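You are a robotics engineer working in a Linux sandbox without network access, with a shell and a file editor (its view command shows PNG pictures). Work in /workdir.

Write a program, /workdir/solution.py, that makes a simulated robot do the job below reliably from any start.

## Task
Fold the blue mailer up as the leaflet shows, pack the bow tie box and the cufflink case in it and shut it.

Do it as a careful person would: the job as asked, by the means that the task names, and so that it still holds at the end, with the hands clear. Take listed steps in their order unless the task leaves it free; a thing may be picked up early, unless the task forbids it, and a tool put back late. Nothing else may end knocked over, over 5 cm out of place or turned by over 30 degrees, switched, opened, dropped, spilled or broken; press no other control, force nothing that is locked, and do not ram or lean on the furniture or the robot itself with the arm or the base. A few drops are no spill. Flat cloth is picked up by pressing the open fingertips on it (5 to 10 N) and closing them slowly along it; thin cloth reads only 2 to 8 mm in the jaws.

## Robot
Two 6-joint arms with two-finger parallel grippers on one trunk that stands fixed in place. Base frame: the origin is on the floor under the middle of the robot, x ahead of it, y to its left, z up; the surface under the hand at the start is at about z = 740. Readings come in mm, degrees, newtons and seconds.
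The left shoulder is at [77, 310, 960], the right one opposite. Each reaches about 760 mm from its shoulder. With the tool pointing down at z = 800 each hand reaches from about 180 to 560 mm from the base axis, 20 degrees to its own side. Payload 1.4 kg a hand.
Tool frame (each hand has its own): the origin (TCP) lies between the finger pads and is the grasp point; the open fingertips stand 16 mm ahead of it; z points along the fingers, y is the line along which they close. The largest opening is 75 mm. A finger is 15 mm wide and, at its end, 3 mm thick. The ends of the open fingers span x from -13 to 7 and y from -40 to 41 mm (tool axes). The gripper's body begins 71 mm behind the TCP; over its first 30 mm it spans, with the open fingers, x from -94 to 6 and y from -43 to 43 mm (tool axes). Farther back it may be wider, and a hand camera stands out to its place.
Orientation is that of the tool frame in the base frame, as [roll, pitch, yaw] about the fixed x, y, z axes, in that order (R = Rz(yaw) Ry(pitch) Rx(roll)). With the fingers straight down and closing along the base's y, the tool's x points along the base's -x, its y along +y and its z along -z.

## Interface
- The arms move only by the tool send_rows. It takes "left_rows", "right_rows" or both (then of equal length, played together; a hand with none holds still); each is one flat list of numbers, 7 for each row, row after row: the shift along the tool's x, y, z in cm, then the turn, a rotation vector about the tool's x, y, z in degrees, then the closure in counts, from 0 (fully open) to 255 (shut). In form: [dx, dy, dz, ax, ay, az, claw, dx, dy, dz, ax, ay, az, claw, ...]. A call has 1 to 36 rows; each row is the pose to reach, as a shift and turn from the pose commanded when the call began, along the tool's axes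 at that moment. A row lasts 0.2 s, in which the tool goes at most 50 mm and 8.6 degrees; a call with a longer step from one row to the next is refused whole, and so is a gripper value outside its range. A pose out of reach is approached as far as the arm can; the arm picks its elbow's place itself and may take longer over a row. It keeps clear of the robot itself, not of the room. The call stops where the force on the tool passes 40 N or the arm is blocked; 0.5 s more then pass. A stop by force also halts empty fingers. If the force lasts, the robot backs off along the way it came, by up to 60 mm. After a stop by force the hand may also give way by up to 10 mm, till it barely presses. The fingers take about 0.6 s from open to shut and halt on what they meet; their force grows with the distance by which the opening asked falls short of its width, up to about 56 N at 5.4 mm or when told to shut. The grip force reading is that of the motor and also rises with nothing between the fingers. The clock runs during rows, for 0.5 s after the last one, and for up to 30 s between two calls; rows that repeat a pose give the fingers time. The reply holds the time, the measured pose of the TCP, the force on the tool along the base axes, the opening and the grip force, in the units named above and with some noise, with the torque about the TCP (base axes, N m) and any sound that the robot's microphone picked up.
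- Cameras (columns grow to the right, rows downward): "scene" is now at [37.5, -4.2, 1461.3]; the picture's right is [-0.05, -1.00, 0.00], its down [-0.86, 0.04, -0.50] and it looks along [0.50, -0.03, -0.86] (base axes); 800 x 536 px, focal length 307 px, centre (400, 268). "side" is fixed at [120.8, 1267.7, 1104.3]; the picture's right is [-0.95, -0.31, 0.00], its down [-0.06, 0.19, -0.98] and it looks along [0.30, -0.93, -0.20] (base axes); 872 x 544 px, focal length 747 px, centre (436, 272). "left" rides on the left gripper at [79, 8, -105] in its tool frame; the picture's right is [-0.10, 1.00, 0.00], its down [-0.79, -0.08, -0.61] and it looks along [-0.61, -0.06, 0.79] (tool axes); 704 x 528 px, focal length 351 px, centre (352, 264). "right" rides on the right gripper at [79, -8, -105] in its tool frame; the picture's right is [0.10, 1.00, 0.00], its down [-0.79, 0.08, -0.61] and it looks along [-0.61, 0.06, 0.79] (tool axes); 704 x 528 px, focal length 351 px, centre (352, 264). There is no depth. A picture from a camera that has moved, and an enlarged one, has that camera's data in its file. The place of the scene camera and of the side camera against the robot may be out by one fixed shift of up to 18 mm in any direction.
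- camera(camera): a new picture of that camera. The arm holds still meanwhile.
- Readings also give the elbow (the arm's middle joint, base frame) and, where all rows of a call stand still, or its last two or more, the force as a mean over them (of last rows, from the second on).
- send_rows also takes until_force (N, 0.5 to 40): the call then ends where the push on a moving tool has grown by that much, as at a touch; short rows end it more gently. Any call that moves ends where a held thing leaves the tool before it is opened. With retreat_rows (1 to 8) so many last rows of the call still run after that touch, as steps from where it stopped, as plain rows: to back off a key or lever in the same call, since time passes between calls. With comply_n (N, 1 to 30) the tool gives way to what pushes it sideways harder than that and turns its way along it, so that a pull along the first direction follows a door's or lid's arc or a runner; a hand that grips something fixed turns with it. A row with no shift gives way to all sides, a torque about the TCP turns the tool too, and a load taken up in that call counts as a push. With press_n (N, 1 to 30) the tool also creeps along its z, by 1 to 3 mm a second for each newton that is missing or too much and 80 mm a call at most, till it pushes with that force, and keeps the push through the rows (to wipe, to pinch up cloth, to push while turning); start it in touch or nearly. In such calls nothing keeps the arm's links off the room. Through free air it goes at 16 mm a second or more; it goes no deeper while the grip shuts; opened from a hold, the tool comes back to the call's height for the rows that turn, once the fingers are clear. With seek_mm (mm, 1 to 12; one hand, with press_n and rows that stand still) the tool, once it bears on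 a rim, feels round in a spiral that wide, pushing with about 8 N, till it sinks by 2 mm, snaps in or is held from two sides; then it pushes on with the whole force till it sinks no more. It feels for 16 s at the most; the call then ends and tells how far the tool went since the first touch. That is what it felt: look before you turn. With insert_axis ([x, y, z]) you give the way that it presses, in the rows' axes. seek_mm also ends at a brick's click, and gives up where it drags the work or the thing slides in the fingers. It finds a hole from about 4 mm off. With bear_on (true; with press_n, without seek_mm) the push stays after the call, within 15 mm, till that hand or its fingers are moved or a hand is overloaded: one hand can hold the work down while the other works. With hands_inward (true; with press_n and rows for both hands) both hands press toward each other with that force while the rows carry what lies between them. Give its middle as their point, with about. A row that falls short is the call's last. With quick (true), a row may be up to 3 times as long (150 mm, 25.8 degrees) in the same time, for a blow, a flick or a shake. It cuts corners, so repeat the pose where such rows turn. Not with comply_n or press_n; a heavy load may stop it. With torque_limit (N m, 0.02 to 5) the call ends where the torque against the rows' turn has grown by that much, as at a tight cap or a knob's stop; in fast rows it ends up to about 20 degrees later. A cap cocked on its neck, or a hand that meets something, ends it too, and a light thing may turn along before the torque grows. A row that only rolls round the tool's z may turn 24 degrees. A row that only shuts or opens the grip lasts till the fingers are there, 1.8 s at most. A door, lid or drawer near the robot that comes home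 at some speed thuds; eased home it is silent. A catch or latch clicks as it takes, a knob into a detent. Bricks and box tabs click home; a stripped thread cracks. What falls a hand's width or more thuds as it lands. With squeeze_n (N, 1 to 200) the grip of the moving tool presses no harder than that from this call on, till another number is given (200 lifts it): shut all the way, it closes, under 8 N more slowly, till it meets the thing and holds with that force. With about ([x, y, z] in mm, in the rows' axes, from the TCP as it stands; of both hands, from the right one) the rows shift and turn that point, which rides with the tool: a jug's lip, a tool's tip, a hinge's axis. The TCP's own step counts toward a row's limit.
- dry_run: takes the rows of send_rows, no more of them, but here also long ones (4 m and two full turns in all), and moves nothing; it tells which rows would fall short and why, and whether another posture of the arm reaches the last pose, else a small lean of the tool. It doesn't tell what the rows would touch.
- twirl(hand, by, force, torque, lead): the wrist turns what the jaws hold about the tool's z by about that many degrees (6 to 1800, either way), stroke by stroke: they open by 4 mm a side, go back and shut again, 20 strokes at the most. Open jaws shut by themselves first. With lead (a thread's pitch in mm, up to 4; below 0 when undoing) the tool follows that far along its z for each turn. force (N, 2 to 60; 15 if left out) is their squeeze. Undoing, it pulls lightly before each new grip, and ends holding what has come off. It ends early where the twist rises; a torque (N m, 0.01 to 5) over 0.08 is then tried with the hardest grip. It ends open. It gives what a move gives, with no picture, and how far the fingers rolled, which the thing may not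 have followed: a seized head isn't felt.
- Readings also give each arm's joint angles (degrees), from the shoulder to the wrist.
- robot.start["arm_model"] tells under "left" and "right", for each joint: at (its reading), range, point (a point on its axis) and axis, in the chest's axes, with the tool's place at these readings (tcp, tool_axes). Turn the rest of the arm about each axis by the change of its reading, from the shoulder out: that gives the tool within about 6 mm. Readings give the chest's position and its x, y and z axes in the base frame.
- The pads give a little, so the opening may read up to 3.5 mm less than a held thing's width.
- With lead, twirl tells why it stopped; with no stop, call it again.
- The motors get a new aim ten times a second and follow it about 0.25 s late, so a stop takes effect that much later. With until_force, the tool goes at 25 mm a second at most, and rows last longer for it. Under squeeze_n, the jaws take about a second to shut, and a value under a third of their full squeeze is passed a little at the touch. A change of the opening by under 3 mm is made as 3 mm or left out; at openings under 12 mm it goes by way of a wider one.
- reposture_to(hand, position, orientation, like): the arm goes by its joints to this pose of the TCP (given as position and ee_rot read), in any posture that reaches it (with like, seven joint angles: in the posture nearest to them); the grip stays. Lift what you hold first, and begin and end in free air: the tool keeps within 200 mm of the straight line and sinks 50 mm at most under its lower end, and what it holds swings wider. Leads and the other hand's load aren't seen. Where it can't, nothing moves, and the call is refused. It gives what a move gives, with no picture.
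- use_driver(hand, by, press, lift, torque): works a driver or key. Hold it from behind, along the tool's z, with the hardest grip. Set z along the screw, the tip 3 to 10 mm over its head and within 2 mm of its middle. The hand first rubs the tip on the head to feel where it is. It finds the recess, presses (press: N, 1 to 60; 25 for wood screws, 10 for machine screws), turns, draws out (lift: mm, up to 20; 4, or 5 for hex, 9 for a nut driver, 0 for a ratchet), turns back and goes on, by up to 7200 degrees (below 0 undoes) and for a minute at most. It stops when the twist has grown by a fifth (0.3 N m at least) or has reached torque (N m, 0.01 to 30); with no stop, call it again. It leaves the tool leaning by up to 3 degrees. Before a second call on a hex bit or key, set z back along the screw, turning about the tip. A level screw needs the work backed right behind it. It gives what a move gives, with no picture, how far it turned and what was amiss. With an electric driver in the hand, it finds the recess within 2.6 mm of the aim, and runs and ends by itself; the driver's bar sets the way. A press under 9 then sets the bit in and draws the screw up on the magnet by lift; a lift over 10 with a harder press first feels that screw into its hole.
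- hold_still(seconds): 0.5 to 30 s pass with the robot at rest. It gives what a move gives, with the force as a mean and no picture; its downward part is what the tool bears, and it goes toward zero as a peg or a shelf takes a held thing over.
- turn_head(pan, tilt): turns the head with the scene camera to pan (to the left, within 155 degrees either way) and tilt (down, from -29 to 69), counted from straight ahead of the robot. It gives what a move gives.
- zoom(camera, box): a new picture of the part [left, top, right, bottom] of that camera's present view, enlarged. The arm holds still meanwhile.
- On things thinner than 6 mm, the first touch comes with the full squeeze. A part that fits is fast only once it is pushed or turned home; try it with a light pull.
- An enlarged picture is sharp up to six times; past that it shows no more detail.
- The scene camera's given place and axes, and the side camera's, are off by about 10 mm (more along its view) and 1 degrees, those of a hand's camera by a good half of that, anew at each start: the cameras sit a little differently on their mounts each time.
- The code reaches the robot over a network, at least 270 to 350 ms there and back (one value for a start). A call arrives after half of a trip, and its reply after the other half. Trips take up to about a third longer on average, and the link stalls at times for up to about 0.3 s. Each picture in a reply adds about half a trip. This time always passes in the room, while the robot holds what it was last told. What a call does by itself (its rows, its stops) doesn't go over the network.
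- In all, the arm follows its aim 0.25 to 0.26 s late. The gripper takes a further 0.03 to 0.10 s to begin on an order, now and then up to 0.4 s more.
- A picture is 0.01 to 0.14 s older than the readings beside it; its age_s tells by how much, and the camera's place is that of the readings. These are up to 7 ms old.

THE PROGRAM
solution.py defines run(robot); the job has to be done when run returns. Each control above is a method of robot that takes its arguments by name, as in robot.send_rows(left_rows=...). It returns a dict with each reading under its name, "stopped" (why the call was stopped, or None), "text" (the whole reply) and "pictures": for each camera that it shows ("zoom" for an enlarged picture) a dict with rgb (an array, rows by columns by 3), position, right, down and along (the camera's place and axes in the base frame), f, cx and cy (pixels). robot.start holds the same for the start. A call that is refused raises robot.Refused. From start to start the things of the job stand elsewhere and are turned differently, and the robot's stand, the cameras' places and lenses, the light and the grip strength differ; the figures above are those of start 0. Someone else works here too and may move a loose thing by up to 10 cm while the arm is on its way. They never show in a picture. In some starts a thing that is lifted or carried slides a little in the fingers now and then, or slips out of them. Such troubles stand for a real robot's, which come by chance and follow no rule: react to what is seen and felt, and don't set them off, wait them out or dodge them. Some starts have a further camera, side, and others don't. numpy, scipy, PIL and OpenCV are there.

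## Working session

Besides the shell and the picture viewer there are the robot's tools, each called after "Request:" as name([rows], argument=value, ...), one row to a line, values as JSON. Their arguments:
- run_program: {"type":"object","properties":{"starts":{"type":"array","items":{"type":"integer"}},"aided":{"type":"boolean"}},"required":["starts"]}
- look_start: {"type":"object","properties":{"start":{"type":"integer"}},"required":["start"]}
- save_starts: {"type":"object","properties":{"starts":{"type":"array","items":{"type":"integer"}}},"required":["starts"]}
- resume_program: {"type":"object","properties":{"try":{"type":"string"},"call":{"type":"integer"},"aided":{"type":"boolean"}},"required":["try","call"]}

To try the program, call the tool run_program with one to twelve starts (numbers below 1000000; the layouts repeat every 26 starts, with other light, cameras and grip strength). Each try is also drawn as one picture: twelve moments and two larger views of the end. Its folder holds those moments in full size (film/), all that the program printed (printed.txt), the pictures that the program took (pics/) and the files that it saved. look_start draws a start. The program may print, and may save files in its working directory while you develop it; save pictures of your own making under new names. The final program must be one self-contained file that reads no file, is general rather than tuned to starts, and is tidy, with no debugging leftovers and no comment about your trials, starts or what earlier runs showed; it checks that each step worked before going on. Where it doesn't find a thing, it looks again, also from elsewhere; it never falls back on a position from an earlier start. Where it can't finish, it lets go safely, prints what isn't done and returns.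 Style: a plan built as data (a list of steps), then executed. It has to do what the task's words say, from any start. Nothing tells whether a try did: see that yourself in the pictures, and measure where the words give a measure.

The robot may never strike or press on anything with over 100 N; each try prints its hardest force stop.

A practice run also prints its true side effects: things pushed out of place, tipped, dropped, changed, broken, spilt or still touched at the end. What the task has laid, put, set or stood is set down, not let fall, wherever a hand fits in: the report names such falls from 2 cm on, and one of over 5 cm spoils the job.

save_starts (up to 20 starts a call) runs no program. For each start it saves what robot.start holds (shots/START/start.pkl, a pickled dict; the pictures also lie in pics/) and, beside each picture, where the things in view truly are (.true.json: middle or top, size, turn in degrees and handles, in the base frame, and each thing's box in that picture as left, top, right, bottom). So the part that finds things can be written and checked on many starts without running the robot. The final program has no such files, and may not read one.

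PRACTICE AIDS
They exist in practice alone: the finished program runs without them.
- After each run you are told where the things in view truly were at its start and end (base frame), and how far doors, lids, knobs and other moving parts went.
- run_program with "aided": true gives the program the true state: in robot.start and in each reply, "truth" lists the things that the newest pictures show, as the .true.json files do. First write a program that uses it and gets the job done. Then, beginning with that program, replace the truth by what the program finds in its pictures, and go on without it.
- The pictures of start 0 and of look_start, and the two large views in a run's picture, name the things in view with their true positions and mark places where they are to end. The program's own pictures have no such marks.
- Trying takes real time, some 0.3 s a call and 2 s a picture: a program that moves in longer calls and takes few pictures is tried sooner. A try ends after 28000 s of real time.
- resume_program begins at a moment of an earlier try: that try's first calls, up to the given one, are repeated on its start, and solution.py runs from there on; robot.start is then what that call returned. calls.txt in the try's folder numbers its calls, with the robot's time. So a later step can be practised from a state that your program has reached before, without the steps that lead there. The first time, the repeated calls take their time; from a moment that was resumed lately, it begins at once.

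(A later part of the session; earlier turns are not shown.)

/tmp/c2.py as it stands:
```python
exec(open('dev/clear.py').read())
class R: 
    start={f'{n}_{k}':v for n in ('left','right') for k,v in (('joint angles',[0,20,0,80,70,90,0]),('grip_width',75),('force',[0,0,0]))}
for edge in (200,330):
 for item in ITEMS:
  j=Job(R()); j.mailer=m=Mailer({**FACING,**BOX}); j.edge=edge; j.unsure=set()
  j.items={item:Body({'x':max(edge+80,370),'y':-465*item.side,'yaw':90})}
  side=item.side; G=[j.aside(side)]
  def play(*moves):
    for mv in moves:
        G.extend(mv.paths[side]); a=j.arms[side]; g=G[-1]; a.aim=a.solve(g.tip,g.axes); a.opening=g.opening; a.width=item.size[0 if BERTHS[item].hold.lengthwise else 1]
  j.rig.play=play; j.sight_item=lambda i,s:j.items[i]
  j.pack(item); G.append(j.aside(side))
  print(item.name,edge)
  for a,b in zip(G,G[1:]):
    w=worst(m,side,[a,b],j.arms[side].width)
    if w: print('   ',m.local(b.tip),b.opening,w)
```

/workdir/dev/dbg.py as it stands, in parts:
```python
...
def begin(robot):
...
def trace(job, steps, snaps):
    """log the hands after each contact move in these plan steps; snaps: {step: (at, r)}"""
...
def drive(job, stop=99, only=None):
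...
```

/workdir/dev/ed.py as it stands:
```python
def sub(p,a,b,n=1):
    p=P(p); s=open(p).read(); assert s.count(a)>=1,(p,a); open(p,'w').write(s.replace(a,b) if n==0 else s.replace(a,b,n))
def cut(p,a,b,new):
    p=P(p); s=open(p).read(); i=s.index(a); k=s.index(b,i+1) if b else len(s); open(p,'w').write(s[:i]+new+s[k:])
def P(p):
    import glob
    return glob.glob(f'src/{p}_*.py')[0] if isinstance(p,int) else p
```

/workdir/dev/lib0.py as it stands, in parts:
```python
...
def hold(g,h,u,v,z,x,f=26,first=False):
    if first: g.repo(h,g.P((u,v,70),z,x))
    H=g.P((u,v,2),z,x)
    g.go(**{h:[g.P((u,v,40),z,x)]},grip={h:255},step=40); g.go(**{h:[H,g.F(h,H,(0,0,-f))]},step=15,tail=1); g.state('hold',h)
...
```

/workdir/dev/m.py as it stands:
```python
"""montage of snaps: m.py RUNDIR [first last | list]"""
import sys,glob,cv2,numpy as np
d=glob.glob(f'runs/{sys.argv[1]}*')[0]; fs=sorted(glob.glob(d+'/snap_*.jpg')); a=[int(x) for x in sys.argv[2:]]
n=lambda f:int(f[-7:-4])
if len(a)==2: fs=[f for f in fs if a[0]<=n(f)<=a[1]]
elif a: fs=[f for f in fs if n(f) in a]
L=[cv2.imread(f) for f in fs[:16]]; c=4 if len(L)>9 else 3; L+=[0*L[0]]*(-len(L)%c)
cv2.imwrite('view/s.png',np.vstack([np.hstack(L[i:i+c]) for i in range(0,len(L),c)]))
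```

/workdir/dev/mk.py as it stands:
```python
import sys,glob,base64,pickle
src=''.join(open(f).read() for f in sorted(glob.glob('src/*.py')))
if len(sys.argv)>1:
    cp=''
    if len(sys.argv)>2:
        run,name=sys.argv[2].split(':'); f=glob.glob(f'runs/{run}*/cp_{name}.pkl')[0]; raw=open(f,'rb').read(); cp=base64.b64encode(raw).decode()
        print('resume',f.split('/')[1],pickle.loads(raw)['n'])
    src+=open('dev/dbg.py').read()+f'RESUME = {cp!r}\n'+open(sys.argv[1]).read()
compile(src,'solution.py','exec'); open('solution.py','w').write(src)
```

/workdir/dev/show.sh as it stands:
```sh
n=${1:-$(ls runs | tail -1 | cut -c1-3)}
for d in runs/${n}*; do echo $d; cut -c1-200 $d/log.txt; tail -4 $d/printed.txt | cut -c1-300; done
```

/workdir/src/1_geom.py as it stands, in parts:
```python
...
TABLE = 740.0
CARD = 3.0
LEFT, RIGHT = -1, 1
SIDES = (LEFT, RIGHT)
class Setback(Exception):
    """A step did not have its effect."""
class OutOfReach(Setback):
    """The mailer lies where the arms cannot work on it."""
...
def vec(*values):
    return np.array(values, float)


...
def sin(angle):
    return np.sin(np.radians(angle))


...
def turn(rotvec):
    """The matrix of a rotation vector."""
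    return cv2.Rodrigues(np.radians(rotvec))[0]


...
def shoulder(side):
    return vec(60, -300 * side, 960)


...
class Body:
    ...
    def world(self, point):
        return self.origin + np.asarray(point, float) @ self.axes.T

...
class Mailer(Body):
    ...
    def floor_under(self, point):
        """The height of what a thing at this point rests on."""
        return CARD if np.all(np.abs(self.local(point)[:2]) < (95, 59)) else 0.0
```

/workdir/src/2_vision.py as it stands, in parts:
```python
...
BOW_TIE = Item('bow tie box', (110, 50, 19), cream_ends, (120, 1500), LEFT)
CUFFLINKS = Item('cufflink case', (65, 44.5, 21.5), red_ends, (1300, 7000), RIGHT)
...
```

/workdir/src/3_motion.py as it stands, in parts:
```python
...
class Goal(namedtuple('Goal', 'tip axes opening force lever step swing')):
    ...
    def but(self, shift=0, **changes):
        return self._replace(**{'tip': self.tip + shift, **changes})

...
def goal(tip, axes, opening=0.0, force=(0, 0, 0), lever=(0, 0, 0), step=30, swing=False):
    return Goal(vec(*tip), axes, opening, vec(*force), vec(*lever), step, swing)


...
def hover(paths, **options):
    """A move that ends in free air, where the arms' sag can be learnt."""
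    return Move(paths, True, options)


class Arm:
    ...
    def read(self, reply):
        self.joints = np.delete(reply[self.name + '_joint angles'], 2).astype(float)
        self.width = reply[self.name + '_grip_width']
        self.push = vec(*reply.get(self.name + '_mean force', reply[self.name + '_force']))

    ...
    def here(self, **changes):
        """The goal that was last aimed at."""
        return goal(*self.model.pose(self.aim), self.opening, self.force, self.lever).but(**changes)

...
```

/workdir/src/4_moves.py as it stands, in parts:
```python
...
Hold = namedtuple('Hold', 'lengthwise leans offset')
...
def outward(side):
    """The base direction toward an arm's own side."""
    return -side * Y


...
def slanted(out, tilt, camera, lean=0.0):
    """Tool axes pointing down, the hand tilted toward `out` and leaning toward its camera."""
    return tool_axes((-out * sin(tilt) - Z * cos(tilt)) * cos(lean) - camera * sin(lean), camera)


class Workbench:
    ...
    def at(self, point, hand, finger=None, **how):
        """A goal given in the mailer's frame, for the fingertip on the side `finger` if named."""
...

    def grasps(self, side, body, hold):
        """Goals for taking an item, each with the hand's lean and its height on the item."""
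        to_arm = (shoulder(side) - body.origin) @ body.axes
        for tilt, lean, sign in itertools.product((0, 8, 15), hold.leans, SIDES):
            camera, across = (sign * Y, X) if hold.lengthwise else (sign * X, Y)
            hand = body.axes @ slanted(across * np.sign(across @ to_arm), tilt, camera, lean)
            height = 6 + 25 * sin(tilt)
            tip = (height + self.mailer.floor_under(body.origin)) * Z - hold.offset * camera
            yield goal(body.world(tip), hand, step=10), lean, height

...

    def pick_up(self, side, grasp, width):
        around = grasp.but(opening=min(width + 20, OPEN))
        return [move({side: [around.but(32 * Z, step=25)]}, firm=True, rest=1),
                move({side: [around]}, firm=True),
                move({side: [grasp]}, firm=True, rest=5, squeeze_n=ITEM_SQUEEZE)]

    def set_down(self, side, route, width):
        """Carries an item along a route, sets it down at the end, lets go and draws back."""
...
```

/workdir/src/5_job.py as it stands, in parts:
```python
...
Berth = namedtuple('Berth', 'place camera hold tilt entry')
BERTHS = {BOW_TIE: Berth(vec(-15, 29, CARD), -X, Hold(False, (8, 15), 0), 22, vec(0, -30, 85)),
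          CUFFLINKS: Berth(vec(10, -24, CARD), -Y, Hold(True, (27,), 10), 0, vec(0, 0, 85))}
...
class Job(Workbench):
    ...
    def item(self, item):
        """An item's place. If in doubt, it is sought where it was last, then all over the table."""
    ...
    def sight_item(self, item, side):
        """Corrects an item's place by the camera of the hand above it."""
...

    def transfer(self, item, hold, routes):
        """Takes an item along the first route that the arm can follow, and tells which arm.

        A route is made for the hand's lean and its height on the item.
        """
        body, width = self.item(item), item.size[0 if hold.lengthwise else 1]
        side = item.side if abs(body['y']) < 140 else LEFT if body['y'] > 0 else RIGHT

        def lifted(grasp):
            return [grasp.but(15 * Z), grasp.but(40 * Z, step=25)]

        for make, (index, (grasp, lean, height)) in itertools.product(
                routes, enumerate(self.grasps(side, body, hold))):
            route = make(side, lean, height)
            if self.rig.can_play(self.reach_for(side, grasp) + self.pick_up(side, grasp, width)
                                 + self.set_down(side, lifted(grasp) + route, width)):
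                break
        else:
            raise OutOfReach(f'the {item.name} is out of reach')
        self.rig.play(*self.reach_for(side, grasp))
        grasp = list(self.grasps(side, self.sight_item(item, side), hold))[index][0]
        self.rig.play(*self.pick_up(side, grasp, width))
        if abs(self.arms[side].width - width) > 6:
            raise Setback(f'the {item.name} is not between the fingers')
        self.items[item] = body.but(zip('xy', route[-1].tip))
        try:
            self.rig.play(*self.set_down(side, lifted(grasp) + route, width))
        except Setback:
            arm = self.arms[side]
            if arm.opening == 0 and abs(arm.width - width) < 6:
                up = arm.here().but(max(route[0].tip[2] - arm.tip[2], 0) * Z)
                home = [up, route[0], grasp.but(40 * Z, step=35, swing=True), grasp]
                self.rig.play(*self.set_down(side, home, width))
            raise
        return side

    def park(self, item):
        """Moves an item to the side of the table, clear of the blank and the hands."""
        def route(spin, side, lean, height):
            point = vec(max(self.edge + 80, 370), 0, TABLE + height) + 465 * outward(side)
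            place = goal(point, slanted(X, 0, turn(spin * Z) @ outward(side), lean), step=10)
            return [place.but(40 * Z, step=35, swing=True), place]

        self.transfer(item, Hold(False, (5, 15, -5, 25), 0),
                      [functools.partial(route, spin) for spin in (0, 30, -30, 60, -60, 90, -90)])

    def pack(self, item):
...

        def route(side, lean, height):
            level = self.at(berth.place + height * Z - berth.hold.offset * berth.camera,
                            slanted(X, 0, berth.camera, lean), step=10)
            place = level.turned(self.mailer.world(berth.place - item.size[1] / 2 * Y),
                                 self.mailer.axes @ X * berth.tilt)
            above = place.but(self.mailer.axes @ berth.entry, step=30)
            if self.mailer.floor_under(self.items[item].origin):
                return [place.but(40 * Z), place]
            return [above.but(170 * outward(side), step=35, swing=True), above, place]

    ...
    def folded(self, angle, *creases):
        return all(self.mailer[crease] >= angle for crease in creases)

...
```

Request:
resume_program(try="040_start4", call=156, aided=true)

```text
start 4: the program ran to its end; ended at 602 s after 126 calls; force stops 0; side effects: none; picture: runs/049_start4/film.png
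truly, at the start (base frame, mm): blue mailer middle [447.0, 2.0, 741.0], turned 38.0 degrees; bow tie box middle [533.0, 450.0, 749.0], turned 56.0 degrees; blue mailer inside top [444.0, 5.0, 743.0], turned 38.0 degrees; cufflink case middle [506.0, -296.0, 751.0], turned 116.0 degrees; blue mailer tuck flap middle [282.0, 217.0, 741.0], turned to -0.0 degrees (shut 90.0, open 0.0); blue mailer right lid wing middle [423.0, 216.0, 741.0], turned to 0.0 degrees (shut 90.0, open 0.0); blue mailer left front ear middle [406.0, -144.0, 741.0], turned to -0.0 degrees (shut 90.0, open 0.0); blue mailer left inner wall middle [284.0, -123.0, 741.0], turned to -0.0 degrees (shut 90.0, open 0.0); blue mailer lid middle [335.0, 148.0, 741.0], turned to -0.0 degrees (shut 90.0, open 0.0)
truly, at the end (base frame, mm): blue mailer middle [432.0, 0.0, 741.0], turned -85.0 degrees; bow tie box middle [456.0, 18.0, 752.0], turned 96.0 degrees; blue mailer inside top [436.0, 1.0, 743.0], turned -85.0 degrees; cufflink case middle [400.0, -13.0, 754.0], turned -85.0 degrees; blue mailer left lid wing middle [483.0, 118.0, 866.0], turned to 0.3 degrees (shut 90.0, open 0.0); blue mailer left wall top middle [423.0, 95.0, 809.0], turned to 86.0 degrees (shut 90.0, open 0.0); blue mailer left front ear middle [390.0, 92.0, 774.0], turned to 89.5 degrees (shut 90.0, open 0.0); blue mailer left outer wall middle [422.0, 98.0, 775.0], turned to 89.6 degrees (shut 90.0, open 0.0); blue mailer left inner wall middle [423.0, 91.0, 776.0], turned to 93.4 degrees (shut 90.0, open 0.0); blue mailer right front ear middle [408.0, -97.0, 774.0], turned to 89.5 degrees (shut 90.0, open 0.0); blue mailer right wall top middle [441.0, -94.0, 809.0], turned to 85.4 degrees (shut 90.0, open 0.0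); blue mailer right lid wing middle [504.0, -105.0, 866.0], turned to 0.1 degrees (shut 90.0, open 0.0); blue mailer right outer wall middle [441.0, -98.0, 775.0], turned to 89.6 degrees (shut 90.0, open 0.0); blue mailer right inner wall middle [441.0, -91.0, 776.0], turned to 94.0 degrees (shut 90.0, open 0.0); blue mailer front wall middle [373.0, -5.0, 775.0], turned to 89.3 degrees (shut 90.0, open 0.0); blue mailer tuck flap middle [488.0, 6.0, 952.0], turned to 16.6 degrees (shut 90.0, open 0.0)
truly, parts that move: blue mailer tuck flap turns from 90 (shut) to 0 (open) degrees: -0 at the start, -0 to 16.8 on the way, 16.6 at the end; blue mailer right lid wing turns from 90 (shut) to 0 (open) degrees: 0 at the start, 0 to 0.1 on the way, 0.1 at the end; blue mailer left front ear turns from 90 (shut) to 0 (open) degrees: -0 at the start, -0 to 89.5 on the way, 89.5 at the end; blue mailer left inner wall turns from 90 (shut) to 0 (open) degrees: -0 at the start, -0 to 93.4 on the way, 93.4 at the end; blue mailer lid turns from 90 (shut) to 0 (open) degrees: -0 at the start, -1.1 to -0 on the way, -1.1 at the end; blue mailer left lid wing turns from 90 (shut) to 0 (open) degrees: 0.3 at the start, 0.3 to 0.3 on the way, 0.3 at the end; blue mailer left wall top turns from 90 (shut) to 0 (open) degrees: 86 at the start, 86 to 86 on the way, 86 at the end; blue mailer right wall top turns from 90 (shut) to 0 (open) degrees: 85.4 at the start, 85.4 to 85.4 on the way, 85.4 at the end
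```

```bash
cd /workdir && sh dev/show.sh | head -70; python3 dev/m.py 049 190 260
```

```text
runs/049_start4
156/408s [3] move the bow tie box out of the way
158/409s   see 0.91 [429.3   1.7 -88. ] err [ 0.3 11.7  0. ] t0 B=89/? 
160/409s   item bow 1.00 [531.2 458.8  55.9] err [-1.8  8.8 -0.1] z749 t0 
162/414s   item bow 0.86 [534.  466.6  55.6] err [ 1.  16.6 -0.4] z749 t0 
172/435s   see 0.91 [429.2   1.8 -87.9] err [ 0.2 11.8  0.1] t0 B=89/? 
174/435s   item bow 0.86 [380.7 462.3  89.8] err [-1.3  9.3 -0.2] z749 t0 
174/435s [4] move the cufflink case out of the way
176/435s   item cuf 1.00 [ 474.7 -294.6  -24.6] err [ 1.7 10.4 -0.6] z751 t0 
178/441s   item cuf 1.00 [ 471.8 -295.9  155.5] err [-1.2  9.1 -0.5] z751 t0 
188/461s   see 0.90 [429.2   1.8 -87.9] err [ 0.2 11.8  0.1] t0 B=89/? 
190/461s   item cuf 0.85 [ 381.5 -466.1   90.4] err [2.5 8.9 0.4] z751 t0 
190/461s [17] pack the bow tie box
192/461s   item bow 0.86 [380.7 462.2  89.9] err [-1.3  9.2 -0.1] z749 t0 
194/468s   item bow 1.00 [378.3 469.5  89.7] err [-3.7 16.5 -0.3] z749 t0 
195/470s     . l[-468.3  -34.7   37.1] F[0. 1. 2.] w69.9  M[429. -10. 741.] y-88 t0 bow[382. 453. 749.] y-90 t0 cuf[ 379. -475.  751.] y-90 t0
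196/472s     . l[-470.6  -34.3    6.1] F[ 1. -0.  3.] w69.9  M[429. -10. 741.] y-88 t0 bow[382. 453. 749.] y-90 t0 cuf[ 379. -475.  751.] y-90 t0
197/474s     . l[-470.3  -34.9    4.9] F[ 1. -0.  1.] w49.2  M[429. -10. 741.] y-88 t0 bow[381. 453. 750.] y-90 t0 cuf[ 379. -475.  751.] y-90 t0
199/484s     . l[-16.6  11.3  43.4] F[-2. -3. -0.] w49.2  M[429. -10. 741.] y-88 t0 bow[435.   8. 789.] y92 t21 cuf[ 379. -475.  751.] y-90 t0
202/486s     . l[-10.8  16.6  41.9] F[-3. -3.  0.] w49.2  M[429. -10. 741.] y-88 t0 bow[441.   4. 788.] y92 t22 cuf[ 379. -475.  751.] y-90 t0
204/488s     . l[-16.   22.7  15.4] F[-1. -3.  2.] w49.2  M[429. -10. 741.] y-88 t0 bow[447.   9. 761.] y92 t21 cuf[ 379. -475.  751.] y-90 t0
206/490s     . l[-13.5  27.6  19.4] F[-2. -3. -0.] w57.0  M[428. -10. 741.] y-88 t0 bow[454.   8. 752.] y92 t0 cuf[ 379. -475.  751.] y-90 t0
208/492s     . l[-12.6  -1.   99.4] F[ 1.  3. -1.] w57.0  M[428. -10. 741.] y-88 t0 bow[454.   8. 752.] y92 t0 cuf[ 379. -475.  751.] y-90 t0
209/494s     . l[-186.     4.4   96.8] F[ 3.  4. -0.] w57.0  M[428. -10. 741.] y-88 t0 bow[454.   8. 752.] y92 t0 cuf[ 379. -475.  751.] y-90 t0
211/498s   see 0.92 [429.    1.6 -87.9] err [ 1.  11.6  0.1] t0 B=89/? 
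213/498s   item bow 1.00 [455.   19.8  92.4] err [ 1.  11.8  0.4] z752 t0 uv [-17.2  26.7]
213/498s [18] pack the cufflink case
215/498s   item cuf 0.85 [ 381.5 -466.1   90.4] err [2.5 8.9 0.4] z751 t0 
217/503s   item cuf 0.80 [ 380.8 -470.    90.6] err [1.8 5.  0.6] z751 t0 
218/505s     . r[468.  -57.8  36.1] F[1. 2. 2.] w74.7  M[428. -10. 741.] y-88 t0 bow[454.   8. 752.] y92 t0 cuf[ 379. -475.  751.] y-90 t0
219/507s     . r[469.3 -55.6  10.2] F[-1. -3.  7.] w74.7  M[428. -10. 741.] y-88 t0 bow[454.   8. 752.] y92 t0 cuf[ 379. -475.  751.] y-90 t0
220/509s     . r[472.  -53.6   9.4] F[-1. -2.  8.] w65.7  M[428. -10. 741.] y-88 t0 bow[454.   8. 752.] y92 t0 cuf[ 380. -481.  751.] y-91 t0
221/514s     . r[ 10.9 -18.5  30.4] F[0. 2. 1.] w65.7  M[428. -10. 741.] y-88 t0 bow[453.   8. 752.] y92 t0 cuf[395. -22. 779.] y-88 t8
223/516s     . r[ 10.8 -17.2  28.9] F[-0.  1.  0.] w65.7  M[428. -10. 741.] y-88 t0 bow[453.   8. 752.] y92 t0 cuf[395. -21. 777.] y-88 t8
225/518s     . r[ 10.3 -16.7   8. ] F[ 0. -1.  3.] w65.7  M[428. -10. 741.] y-88 t0 bow[453.   8. 752.] y92 t0 cuf[397. -20. 757.] y-87 t7
227/520s     . r[  9.9 -14.1   9.2] F[ 1. -2.  1.] w71.7  M[428. -10. 741.] y-88 t0 bow[453.   8. 752.] y92 t0 cuf[396. -20. 754.] y-87 t0
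229/522s     . r[  9.1 -16.4  92.4] F[ 4. -3. -2.] w71.7  M[428. -10. 741.] y-88 t0 bow[453.   8. 752.] y92 t0 cuf[396. -20. 754.] y-87 t0
230/524s     . r[179.6 -21.7  93.2] F[-1.  5. -1.] w71.7  M[428. -10. 741.] y-88 t0 bow[453.   8. 752.] y92 t0 cuf[396. -20. 754.] y-87 t0
232/526s   see 0.92 [428.6   1.6 -87.7] err [ 0.6 11.6  0.3] t0 B=89/? 
234/526s   item cuf 0.86 [396.7  -8.7  93. ] err [ 0.7 11.3  0. ] z754 t0 uv [  9.  -32.2]
236/532s PRINT pack the cufflink case: the cufflink case is no longer where it was
237/534s     . l[-402.3 -123.3  238.3] F[ 1. -2. -3.] w75.0  M[432.   0. 741.] y-85 t0 bow[456.  18. 752.] y96 t0 cuf[400. -13. 754.] y-85 t0
238/537s     . r[ 10.4 -45.  192. ] F[ 2. -1. -3.] w74.7  M[432.   0. 741.] y-85 t0 bow[456.  18. 752.] y96 t0 cuf[400. -13. 754.] y-85 t0
239/538s     . l[-402.7 -123.6  171.2] F[-0. -0.  2.] w75.0  M[432.   0. 741.] y-85 t0 bow[456.  18. 752.] y96 t0 cuf[400. -13. 754.] y-85 t0
241/542s     . r[ 396.8 -156.   169.5] F[1. 4. 1.] w74.7  M[432.   0. 741.] y-85 t0 bow[456.  18. 752.] y96 t0 cuf[400. -13. 754.] y-85 t0
244/544s   see 0.92 [432.1  12.1 -84.2] err [ 0.1 12.1  0.8] t0 B=89/? 
246/544s   item cuf 0.85 [399.9  -0.5  95.4] err [-0.1 12.5  0.4] z754 t0 uv [  9.3 -33.4]
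248/550s PRINT pack the cufflink case: the cufflink case is no longer where it was
249/553s     . l[-400.  -102.9  240.4] F[ 2. -2. -3.] w75.0  M[432.   0. 741.] y-85 t0 bow[456.  18. 752.] y96 t0 cuf[400. -13. 754.] y-85 t0
250/555s     . r[  9.8 -45.1 191.6] F[ 1. -1. -4.] w74.7  M[432.   0. 741.] y-85 t0 bow[456.  18. 752.] y96 t0 cuf[400. -13. 754.] y-85 t0
251/557s     . l[-400.3 -103.   170. ] F[0. 2. 3.] w75.0  M[432.   0. 741.] y-85 t0 bow[456.  18. 752.] y96 t0 cuf[400. -13. 754.] y-85 t0
253/561s     . r[ 395.2 -184.1  170.5] F[2. 6. 1.] w74.7  M[432.   0. 741.] y-85 t0 bow[456.  18. 752.] y96 t0 cuf[400. -13. 754.] y-85 t0
256/563s   see 0.90 [432.1  12.2 -84.3] err [ 0.1 12.2  0.7] t0 B=89/? 
258/563s   item cuf 0.85 [399.9  -0.5  95.3] err [-0.1 12.5  0.3] z754 t0 uv [  9.4 -33.3]
260/569s PRINT pack the cufflink case: the cufflink case is no longer where it was
261/572s     . l[-399.9 -103.1  241.2] F[ 0. -3. -4.] w75.0  M[432.   0. 741.] y-85 t0 bow[456.  18. 752.] y96 t0 cuf[400. -13. 754.] y-85 t0
262/574s     . r[  8.6 -43.9 189.5] F[ 1. -1. -3.] w74.7  M[432.   0. 741.] y-85 t0 bow[456.  18. 752.] y96 t0 cuf[400. -13. 754.] y-85 t0
263/575s     . l[-399.5 -102.3  170.9] F[-1.  0.  2.] w75.0  M[432.   0. 741.] y-85 t0 bow[456.  18. 752.] y96 t0 cuf[400. -13. 754.] y-85 t0
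265/580s     . r[ 399.6 -182.6  167.7] F[-1.  1. -1.] w74.7  M[432.   0. 741.] y-85 t0 bow[456.  18. 752.] y96 t0 cuf[400. -13. 754.] y-85 t0
268/582s   see 0.90 [432.3  12.2 -84.1] err [ 0.3 12.2  0.9] t0 B=89/? 
270/582s   item cuf 0.85 [400.1  -0.6  95.6] err [ 0.1 12.4  0.6] z754 t0 uv [  9.4 -33.3]
272/588s PRINT pack the cufflink case: the cufflink case is no longer where it was
273/590s     . l[-400.7 -102.4  241.6] F[ 1.  1. -2.] w75.0  M[432.   0. 741.] y-85 t0 bow[456.  18. 752.] y96 t0 cuf[400. -13. 754.] y-85 t0
274/592s     . r[  8.4 -43.6 192.6] F[ 1. -0. -2.] w74.7  M[432.   0. 741.] y-85 t0 bow[456.  18. 752.] y96 t0 cuf[400. -13. 754.] y-85 t0
275/594s     . l[-401.7 -100.9  172.5] F[0. 1. 2.] w75.0  M[432.   0. 741.] y-85 t0 bow[456.  18. 752.] y96 t0 cuf[400. -13. 754.] y-85 t0
277/598s     . r[ 399.1 -181.3  173.2] F[1. 4. 2.] w74.7  M[432.   0. 741.] y-85 t0 bow[456.  18. 752.] y96 t0 cuf[400. -13. 754.] y-85 t0
280/600s   see 0.90 [432.2  12.3 -84.1] err [ 0.2 12.3  0.9] t0 B=89/? 
282/600s   item cuf 0.85 [400.1  -0.5  95.6] err [ 0.1 12.5  0.6] z754 t0 uv [  9.4 -33.3]
282/600s FAILED 18
```

View /workdir/view/s.png

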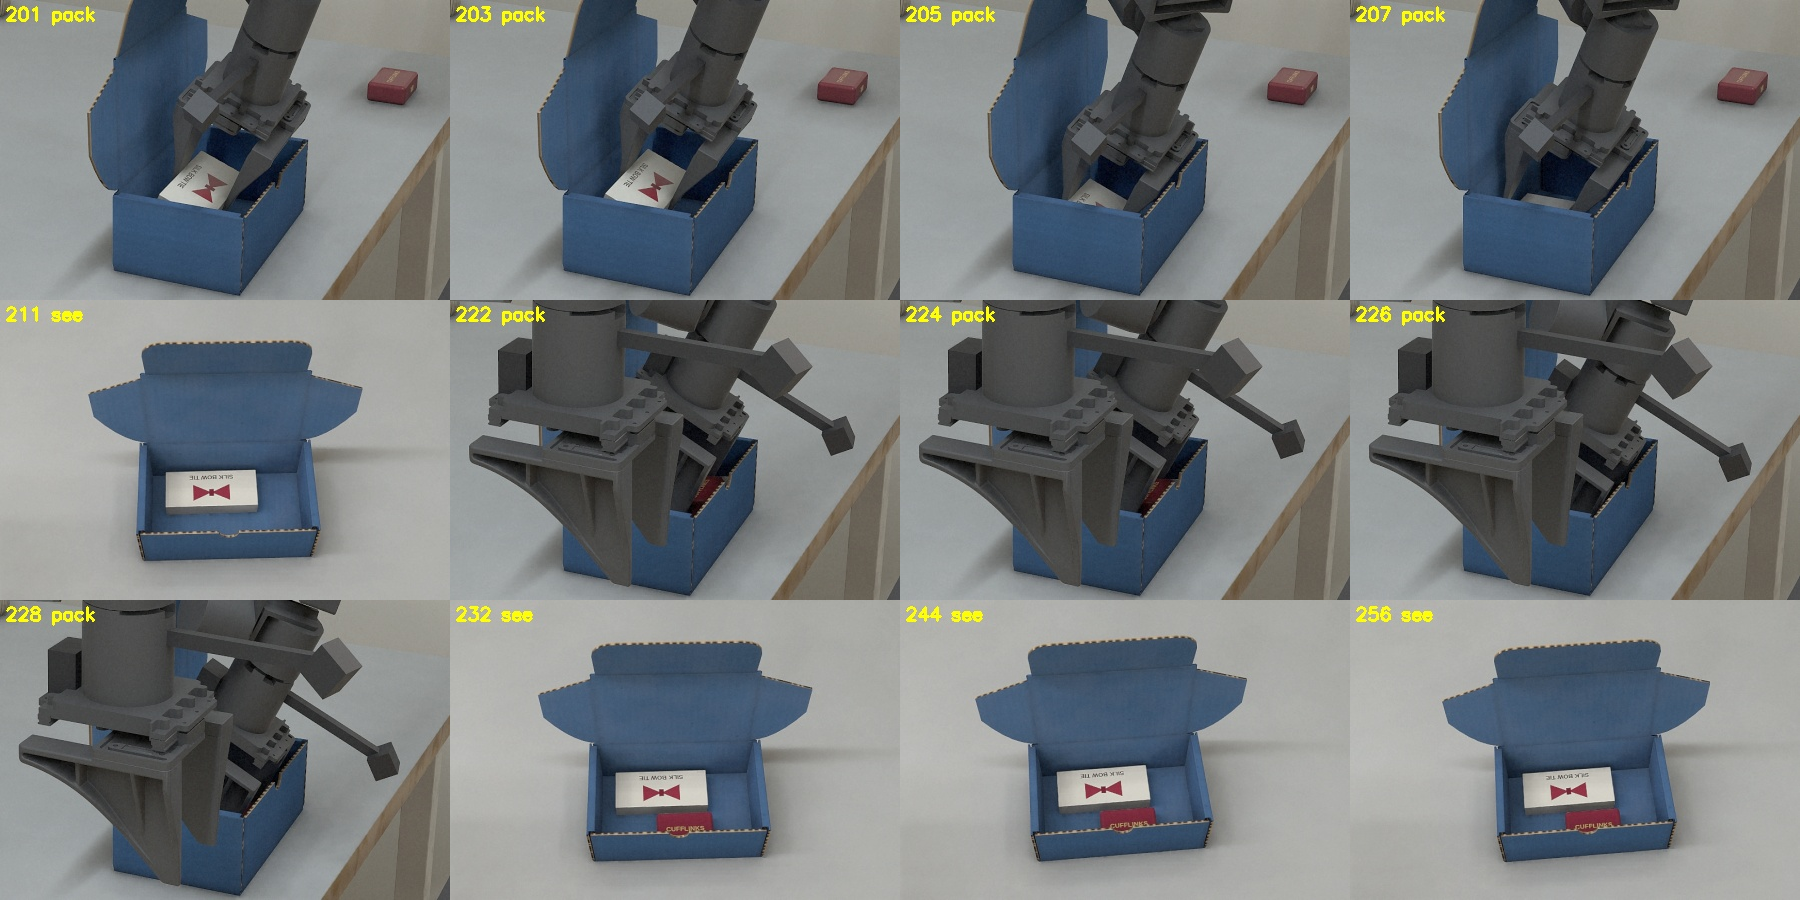

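```bash
cd /workdir && python3 - <<'EOF'
exec(open('dev/ed.py').read())
cut(4,"    def grasps(","    def pick_up","""    def grasps(self, body, side, hold):
        \"\"\"The ways of taking an item.\"\"\"
        to_arm = (shoulder(side) - body.origin) @ body.axes
        for tilt, lean, sign in itertools.product((0, 8, 15), hold.leans, SIDES):
            camera, across = (sign * Y, X) if hold.lengthwise else (sign * X, Y)
            across, height = across * np.sign(across @ to_arm), 4.5 + 25 * sin(tilt)
            tip = (height + self.mailer.floor_under(body.origin)) * Z - hold.offset * camera
            yield Grasp(goal(body.world(tip), body.axes @ slanted(across, tilt, camera, lean), step=10),
                        goal(body.world(80 * Z - 20 * camera * (lean < 10 or hold.lengthwise)),
                             body.axes @ slanted(across, tilt, camera, 8 if hold.lengthwise else lean),
                             OPEN, step=45),
                        lean, height)

""")
sub(4,"HUB = ","""Grasp = namedtuple('Grasp', 'goal lookout lean height')
HUB = """)
cut(5,"    def transfer(","    def park","""    def transfer(self, item, hold, routes):
        \"\"\"Takes an item along the first route that the arm can follow, and tells which arm.

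        A route is made for a grasp. It also serves as the way to an item that is in the box.
        \"\"\"
        body, width = self.item(item), item.size[0 if hold.lengthwise else 1]
        side = item.side if abs(body['y']) < 140 else LEFT if body['y'] > 0 else RIGHT
        boxed = self.mailer.floor_under(body.origin) and self.folded(45, 'front')

        def moves(grasp, route):
            way = [stop.but(opening=OPEN) for stop in route[:-1]] if boxed \\
                else [grasp.lookout.but(45 * Z, swing=True), grasp.lookout]
            lift = [grasp.goal.but(15 * Z), grasp.goal.but(40 * Z, step=25)]
            return ([hover({side: way}, rest=1)], self.pick_up(side, grasp.goal, width),
                    self.set_down(side, lift + (route[-2:] if boxed else route), width))

        for make, (index, grasp) in itertools.product(routes, enumerate(self.grasps(body, side, hold))):
            route = make(side, grasp)
            if all(map(self.rig.can_play, moves(grasp, route))):
                break
        else:
            raise OutOfReach(f'the {item.name} is out of reach')
        self.rig.play(*moves(grasp, route)[0])
        if not boxed:
            grasp = list(self.grasps(self.sight_item(item, side), side, hold))[index]
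        _, taking, carrying = moves(grasp, route)
        self.rig.play(*taking)
        if abs(self.arms[side].width - width) > 6:
            raise Setback(f'the {item.name} is not between the fingers')
        self.items[item] = body.but(zip('xy', route[-1].tip))
        try:
            self.rig.play(*carrying)
        except Setback:
            arm = self.arms[side]
            if arm.opening == 0 and abs(arm.width - width) < 6:
                up = arm.here().but(max(route[0].tip[2] - arm.tip[2], 0) * Z)
                home = [up, route[0], grasp.goal.but(40 * Z, step=35, swing=True), grasp.goal]
                self.rig.play(*self.set_down(side, home, width))
            raise
        return side

""")
sub(5,"""        def route(spin, side, lean, height):
            point = vec(max(self.edge + 80, 370), 0, TABLE + height) + 465 * outward(side)
            place = goal(point, slanted(X, 0, turn(spin * Z) @ outward(side), lean), step=10)""",
"""        def route(spin, side, grasp):
            point = vec(max(self.edge + 80, 370), 0, TABLE + grasp.height) + 465 * outward(side)
            place = goal(point, slanted(X, 0, turn(spin * Z) @ outward(side), grasp.lean), step=10)""")
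sub(5,"""        def route(side, lean, height):
            level = self.at(berth.place + height * Z - berth.hold.offset * berth.camera,
                            slanted(X, 0, berth.camera, lean), step=10)""","""        def route(side, grasp):
            level = self.at(berth.place + grasp.height * Z - berth.hold.offset * berth.camera,
                            slanted(X, 0, berth.camera, grasp.lean), step=10)""")
sub(5,"""            if self.mailer.floor_under(self.items[item].origin):
                return [place.but(40 * Z), place]
""","")
cut(5,"BERTHS = ","\n\n","""BERTHS = {BOW_TIE: Berth(vec(-3, 31, CARD), -X, Hold(False, (12, 18), 0), 22, vec(0, -30, 85)),
          CUFFLINKS: Berth(vec(10, -22, CARD), -Y, Hold(True, (27,), 8), 0, vec(0, 0, 85))}""")
EOF
python3 /tmp/c2.py | awk 'NR<26'; cat > dev/x.py <<'EOF'
def run(robot):
    j=begin(robot); j.only=('items','L','T','lw','rw'); j.up_to_date=False
    trace(j,(17,18,19,20,21),{})
    drive(j,only=(17,18,19,20,21))
EOF
python3 dev/mk.py dev/x.py 049:5
```

```text
bow tie box 200
    [ -3.   -2.5 101.5] 0.0 finger 20(lto)
    [-3.  17.5 44.8] 0.0 finger 15(back) motor 15(tuck)
    [-3.  19.5 39.2] 0.0 finger 13(back) body 27(front) motor 13(tuck)
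    [-3.  25.5 22.2] 0.0 finger 7(back) body 18(front) cam 23(lto) motor 10(tuck)
    [-3.  27.5 16.5] 0.0 finger 5(back) body 17(front) cam 17(lto) motor 10(tuck)
    [-3.  27.5 16.5] 57 finger 2(back) body 17(front) cam 17(lto) motor 10(tuck)
    [-3.  27.5 16.5] 57 finger 2(back) body 17(front) cam 17(lto) motor 10(tuck)
    [-3.  27.5 16.5] 57 finger 2(back) body 17(front) cam 17(lto) motor 10(tuck)
    [-3.  20.8 35.4] 57 finger 3(back) body 17(front) cam 21(lto) motor 10(tuck)
    [-3.  -0.8 96.7] 57 finger 12(back) motor 16(tuck)
    [-173.    -0.8   96.7] 57 finger 14(lto)
cufflink case 200
    [ 10.  -14.   92.5] 0.0 finger 15(tuck) body 20(tuck)
    [ 10.  -14.   37.5] 0.0 finger 16(lid) body 22(tuck) motor 18(tuck)
    [ 10.  -14.   31.5] 0.0 finger 16(lid) body 27(lid) motor 18(tuck)
    [ 10.  -14.   13.5] 0.0 finger 9(front) body 14(front) motor 19(tuck)
    [ 10.  -14.    7.5] 0.0 finger 7(front) body 8(front) motor 23(tuck)
    [ 10.  -14.    7.5] 72 finger 7(front) body 8(front) motor 24(tuck)
    [ 10.  -14.    7.5] 72 finger 7(front) body 8(front) motor 24(tuck)
    [ 10.  -14.    7.5] 72 finger 7(front) body 8(front) motor 24(tuck)
    [ 10.  -14.   27.5] 72 finger 7(front) body 11(front) motor 20(tuck)
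    [ 10.  -14.   92.5] 72 finger 15(tuck) body 20(tuck) motor 19(tuck)
    [180.  -14.   92.5] 72 finger 15(tuck) body 20(tuck)
bow tie box 330
resume 049_start4 190
```

```bash
cd /workdir && python3 - <<'EOF'
exec(open('dev/ed.py').read())
cut(4,"            yield Grasp(","    def pick_up","""            hand, steep = (body.axes @ slanted(across, tilt, camera, angle)
                           for angle in (lean, 0 if hold.lengthwise else lean))
            yield Grasp(goal(body.world(tip), hand, step=10),
                        goal(body.world(78 * Z), steep, OPEN, step=45), lean, height)

""")
sub(5,"(12, 18), 0), 22,","(12, 18), 0), 23,")
EOF
python3 /tmp/c2.py | awk 'NR==7||NR==19'; python3 dev/mk.py dev/x.py 049:5
```

```text
    [-3.  27.3 16.9] 57 finger 2(back) body 16(front) cam 17(lto) motor 14(tuck)
    [ 10.  -14.    7.5] 72 finger 7(front) body 8(front) motor 24(tuck)
resume 049_start4 190
```

Request:
resume_program(try="049_start4", call=190, aided=true)

```text
start 4: the program ran to its end; ended at 697 s after 95 calls; force stops 0; side effects: none; picture: runs/050_start4/film.png
truly, at the start (base frame, mm): blue mailer middle [447.0, 2.0, 741.0], turned 38.0 degrees; bow tie box middle [533.0, 450.0, 749.0], turned 56.0 degrees; blue mailer inside top [444.0, 5.0, 743.0], turned 38.0 degrees; cufflink case middle [506.0, -296.0, 751.0], turned 116.0 degrees; blue mailer tuck flap middle [282.0, 217.0, 741.0], turned to -0.0 degrees (shut 90.0, open 0.0); blue mailer right lid wing middle [423.0, 216.0, 741.0], turned to 0.0 degrees (shut 90.0, open 0.0); blue mailer left front ear middle [406.0, -144.0, 741.0], turned to -0.0 degrees (shut 90.0, open 0.0); blue mailer left inner wall middle [284.0, -123.0, 741.0], turned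 to -0.0 degrees (shut 90.0, open 0.0); blue mailer lid middle [335.0, 148.0, 741.0], turned to -0.0 degrees (shut 90.0, open 0.0)
truly, at the end (base frame, mm): blue mailer middle [430.0, -10.0, 741.0], turned -88.0 degrees; bow tie box middle [459.0, -5.0, 752.0], turned 91.0 degrees; blue mailer inside top [434.0, -10.0, 743.0], turned -88.0 degrees; cufflink case middle [408.0, -19.0, 754.0], turned -88.0 degrees; blue mailer left lid wing middle [489.0, 103.0, 866.0], turned to 0.3 degrees (shut 90.0, open 0.0); blue mailer left wall top middle [428.0, 85.0, 809.0], turned to 86.0 degrees (shut 90.0, open 0.0); blue mailer left front ear middle [395.0, 84.0, 774.0], turned to 89.5 degrees (shut 90.0, open 0.0); blue mailer right wall top middle [433.0, -105.0, 809.0], turned to 85.4 degrees (shut 90.0, open 0.0); blue mailer right front ear middle [400.0, -106.0, 774.0], turned to 89.5 degrees (shut 90.0, open 0.0); blue mailer right lid wing middle [495.0, -120.0, 866.0], turned to 0.1 degrees (shut 90.0, open 0.0); blue mailer left outer wall middle [428.0, 88.0, 775.0], turned to 89.6 degrees (shut 90.0, open 0.0); blue mailer right outer wall middle [433.0, -109.0, 775.0], turned to 89.6 degrees (shut 90.0, open 0.0); blue mailer left inner wall middle [428.0, 81.0, 776.0], turned to 93.4 degrees (shut 90.0, open 0.0); blue mailer right inner wall middle [433.0, -102.0, 776.0], turned to 94.0 degrees (shut 90.0, open 0.0); blue mailer right back ear middle [466.0, -104.0, 774.0], turned to 89.5 degrees (shut 90.0, open 0.0); blue mailer front wall middle [371.0, -12.0, 775.0], turned to 89.2 degrees (shut 90.0, open 0.0)
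truly, parts that move: blue mailer tuck flap turns from 90 (shut) to 0 (open) degrees: -0 at the start, -0 to 16.3 on the way, 16.3 at the end; blue mailer right lid wing turns from 90 (shut) to 0 (open) degrees: 0 at the start, 0 to 0.1 on the way, 0.1 at the end; blue mailer left front ear turns from 90 (shut) to 0 (open) degrees: -0 at the start, -0 to 89.5 on the way, 89.5 at the end; blue mailer left inner wall turns from 90 (shut) to 0 (open) degrees: -0 at the start, -0 to 93.4 on the way, 93.4 at the end; blue mailer lid turns from 90 (shut) to 0 (open) degrees: -0 at the start, -1 to -0 on the way, -0.8 at the end; blue mailer left lid wing turns from 90 (shut) to 0 (open) degrees: 0.3 at the start, 0.3 to 0.3 on the way, 0.3 at the end; blue mailer left wall top turns from 90 (shut) to 0 (open) degrees: 86 at the start, 86 to 86 on the way, 86 at the end; blue mailer right wall top turns from 90 (shut) to 0 (open) degrees: 85.4 at the start, 85.4 to 85.4 on the way, 85.4 at the end
```

```bash
cd /workdir && sh dev/show.sh | sed 's/M\[.*bow/bow/' | cut -c1-150 | head -70; python3 dev/m.py 050 190 290
```

```text
runs/050_start4
190/463s [17] pack the bow tie box
192/464s   see 0.91 [429.2   1.8 -87.9] err [ 0.2 11.8  0.1] t0 B=89/? 
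194/464s   item bow 0.88 [380.7 462.2  89.9] err [-1.3  9.2 -0.1] z749 t0 
196/470s   item bow 1.00 [378.3 469.8  89.7] err [-3.7 16.8 -0.3] z749 t0 
197/472s     . l[-470.5  -33.4   36.3] F[0. 1. 1.] w69.9 T=16 bow[382. 453. 749.] y-90 t0 cuf[ 379. -475.  751.] y-90 t0
198/474s     . l[-470.1  -36.3    4. ] F[0. 1. 5.] w69.9 T=16 bow[382. 453. 749.] y-90 t0 cuf[ 379. -475.  751.] y-90 t0
199/476s     . l[-469.   -34.9    4.5] F[ 0. -1.  3.] w49.2 T=16 bow[381. 453. 750.] y-91 t0 cuf[ 379. -475.  751.] y-90 t0
201/486s     . l[-2.2 15.  42.2] F[-3. -3.  0.] w48.9  bow[439.  -6. 788.] y92 t22 cuf[ 379. -475.  751.] y-90 t0
202/487s     . l[-0.7 19.9 41.5] F[-3. -4.  1.] w48.9  bow[444.  -7. 788.] y92 t23 cuf[ 379. -475.  751.] y-90 t0
203/489s     . l[-3.8 25.9 15.7] F[-1. -2.  3.] w48.9  bow[450.  -4. 762.] y92 t23 cuf[ 379. -475.  751.] y-90 t0
204/490s     . l[-2.1 30.9 19.3] F[-3. -4.  1.] w57.0  bow[459.  -5. 752.] y91 t0 cuf[ 379. -475.  751.] y-90 t0
205/492s     . l[-4.1  0.3 93.3] F[ 2.  2. -2.] w57.0 T=16 bow[459.  -5. 752.] y91 t0 cuf[ 379. -475.  751.] y-90 t0
206/493s     . l[-172.5    6.1   94.9] F[ 4.  5. -1.] w57.0 T=16 bow[459.  -5. 752.] y91 t0 cuf[ 379. -475.  751.] y-90 t0
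208/497s   see 0.91 [430.9   1.6 -88.1] err [ 0.9 11.6  0.9] t0 B=89/? 
210/497s   item bow 1.00 [460.1   7.   91.7] err [ 1.1 12.   0.7] z752 t0 uv [-4.4 29.4]
210/497s [18] pack the cufflink case
212/497s   item cuf 0.85 [ 381.5 -466.1   90.4] err [2.5 8.9 0.4] z751 t0 
214/502s   item cuf 0.81 [ 378.1 -468.2   90.3] err [-0.9  6.8  0.3] z751 t0 
215/505s     . r[467.7 -61.1  34.6] F[ 1.  4. -1.] w74.7 T=16 bow[459.  -5. 752.] y91 t0 cuf[ 379. -475.  751.] y-90 t0
216/506s     . r[467.2 -62.2  10. ] F[-1. -3.  9.] w74.7 T=16 bow[459.  -5. 752.] y91 t0 cuf[ 379. -475.  751.] y-90 t0
217/508s     . r[470.3 -61.    9.6] F[-3. -6. 12.] w65.7 T=16 bow[459.  -5. 752.] y91 t0 cuf[ 379. -478.  751.] y-90 t0
218/514s     . r[  8.8 -17.8  24.4] F[0. 1. 2.] w65.7 T=16 bow[459.  -5. 752.] y91 t0 cuf[405. -20. 771.] y-88 t1
219/515s     . r[ 10.1 -16.   25. ] F[ 1. -0.  0.] w65.7 T=16 bow[459.  -5. 752.] y91 t0 cuf[406. -20. 771.] y-88 t1
220/516s     . r[  9.4 -14.3   7.9] F[-1.  0.  1.] w65.7 T=16 bow[459.  -5. 752.] y91 t0 cuf[408. -19. 754.] y-89 t0
221/518s     . r[  9.  -13.5   8.2] F[ 1. -1.  1.] w71.7 T=16 bow[459.  -5. 752.] y91 t0 cuf[408. -19. 754.] y-88 t0
222/520s     . r[ 10.1 -14.   89.1] F[ 0. -0. -3.] w71.7 T=16 bow[459.  -5. 752.] y91 t0 cuf[408. -19. 754.] y-88 t0
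223/521s     . r[182.4 -21.5  89.6] F[-3.  5. -1.] w71.7 T=16 bow[459.  -5. 752.] y91 t0 cuf[408. -19. 754.] y-88 t0
225/524s   see 0.92 [430.9   1.5 -88. ] err [ 0.9 11.5 -0. ] t0 B=89/? 
227/524s   item cuf 0.94 [408.1  -7.8  91.9] err [ 0.1 11.2 -0.1] z754 t0 uv [  8.4 -23.1]
227/524s [19] fold the wings into the box
229/529s   stray 1692
229/529s PRINT fold the wings into the box: the mailer is no longer as it was seen
230/532s     . l[-180.    41.2  278.5] F[ 0. -6. -2.] w69.9 T=16 bow[459.  -5. 752.] y91 t0 cuf[408. -19. 754.] y-88 t0
231/534s     . r[179.7  39.5 277. ] F[-1. -6. -4.] w69.6 T=16 bow[459.  -5. 752.] y91 t0 cuf[408. -19. 754.] y-88 t0
232/538s     . l[-403.7 -127.5  169.3] F[-2.  3.  1.] w69.9 T=16 bow[459.  -5. 752.] y91 t0 cuf[408. -19. 754.] y-88 t0
234/542s     . r[ 395.1 -155.6  169.6] F[-1.  0. -1.] w69.6 T=16 bow[459.  -5. 752.] y91 t0 cuf[408. -19. 754.] y-88 t0
237/545s   see 0.91 [430.8   1.5 -88.1] err [ 0.8 11.5 -0.1] t0 L=-1/? lw=-1/0 rw=-1/0 
239/552s   see 0.58 [427.6   5.1 -89.3] err [-2.4 15.1 -1.3] t0 L=15/-1 T=16/16 
242/566s   see 0.57 [427.2  -2.  -88. ] err [-2.8  8.   0. ] t0 L=3/-1 T=16/16 
245/580s   stray 1728
245/580s PRINT fold the wings into the box: the mailer is no longer as it was seen
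246/583s     . l[-178.5   41.7  276.4] F[-0. -5. -2.] w69.9 T=16 bow[459.  -5. 752.] y91 t0 cuf[408. -19. 754.] y-88 t0
247/586s     . r[179.5  40.6 277.9] F[-1. -8. -4.] w69.6 T=16 bow[459.  -5. 752.] y91 t0 cuf[408. -19. 754.] y-88 t0
248/589s     . l[-402.1 -126.3  169. ] F[-0.  4.  1.] w69.9 T=16 bow[459.  -5. 752.] y91 t0 cuf[408. -19. 754.] y-88 t0
250/594s     . r[ 397.8 -153.7  170.1] F[2. 4. 2.] w69.6  bow[459.  -5. 752.] y91 t0 cuf[408. -19. 754.] y-88 t0
253/596s   see 0.92 [430.8   1.5 -88. ] err [ 0.8 11.5 -0. ] t0 L=-1/? lw=-1/0 rw=-0/0 
255/602s   see 0.61 [427.5   5.3 -89.4] err [-2.5 15.3 -1.4] t0 L=13/-1 T=16/16 
258/616s   stray 6818
258/616s PRINT fold the wings into the box: the mailer is no longer as it was seen
259/619s     . l[-178.    16.9  276.6] F[ 1. -2. -3.] w69.9 T=16 bow[459.  -5. 752.] y91 t0 cuf[408. -19. 754.] y-88 t0
260/621s     . r[177.9  13.9 271.7] F[-0. -3. -3.] w69.6 T=16 bow[459.  -5. 752.] y91 t0 cuf[408. -19. 754.] y-88 t0
261/624s     . l[-402.4 -125.3  168.5] F[1. 1. 1.] w69.9 T=16 bow[459.  -5. 752.] y91 t0 cuf[408. -19. 754.] y-88 t0
263/629s     . r[ 394.9 -154.8  168.2] F[0. 2. 2.] w69.6  bow[459.  -5. 752.] y91 t0 cuf[408. -19. 754.] y-88 t0
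266/631s   see 0.91 [431.    1.4 -88.1] err [ 1.  11.4 -0.1] t0 L=-1/? lw=-1/0 rw=-0/0 
268/638s   see 0.60 [427.7   5.1 -89.5] err [-2.3 15.1 -1.5] t0 L=13/-1 T=18/16 
271/652s   see 0.68 [428.8  -2.  -88.1] err [-1.2  8.  -0.1] t0 L=11/-1 T=16/16 
274/665s   stray 4840
274/665s PRINT fold the wings into the box: the mailer is no longer as it was seen
275/668s     . l[-178.9   19.7  276.5] F[-1. -6. -4.] w69.9 T=16 bow[459.  -5. 752.] y91 t0 cuf[408. -19. 754.] y-88 t0
276/670s     . r[179.   20.1 276. ] F[-2. -6. -4.] w69.6 T=16 bow[459.  -5. 752.] y91 t0 cuf[408. -19. 754.] y-88 t0
277/674s     . l[-403.1 -126.9  171.6] F[ 1. -3. -0.] w69.9 T=16 bow[459.  -5. 752.] y91 t0 cuf[408. -19. 754.] y-88 t0
279/678s     . r[ 396.6 -155.1  170.5] F[2. 5. 1.] w69.6  bow[459.  -5. 752.] y91 t0 cuf[408. -19. 754.] y-88 t0
282/680s   see 0.91 [430.8   1.5 -88.1] err [ 0.8 11.5 -0.1] t0 L=-1/? lw=-1/0 rw=-0/0 
284/687s   see 0.62 [427.4   5.2 -89.3] err [-2.6 15.2 -1.3] t0 L=11/-1 T=16/16 
285/697s FAILED 19
```

```bash
cd /workdir && python3 dev/vv.py 050:239 050:242 && python3 - <<'EOF'
import cv2,numpy as np
a=cv2.imread('/workdir/view/s.png'); b=cv2.resize(cv2.imread('/workdir/runs/050_start4/snap_229.jpg'),(800,533))
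cv2.imwrite('/workdir/view/s.png',np.vstack([a,np.hstack([b,0*b])]))
EOF
```

```text
050:239 5.3s 0.59 [427.6   5.2 -89.4] rt=85/85 ro=90/90 rfe=90/90 ri=94/94 F=89/89 B=89/89 L=15/-1 T=16/16 li=93/93 lt=86/86 lfe=90/90
050:242 5.1s 0.57 [427.1  -1.9 -88. ] lt=86/86 lo=90/90 lfe=90/90 li=93/93 lbe=90/90 F=89/89 L=2/-1 B=89/89 T=14/16 ri=94/94 rt=85/85
```

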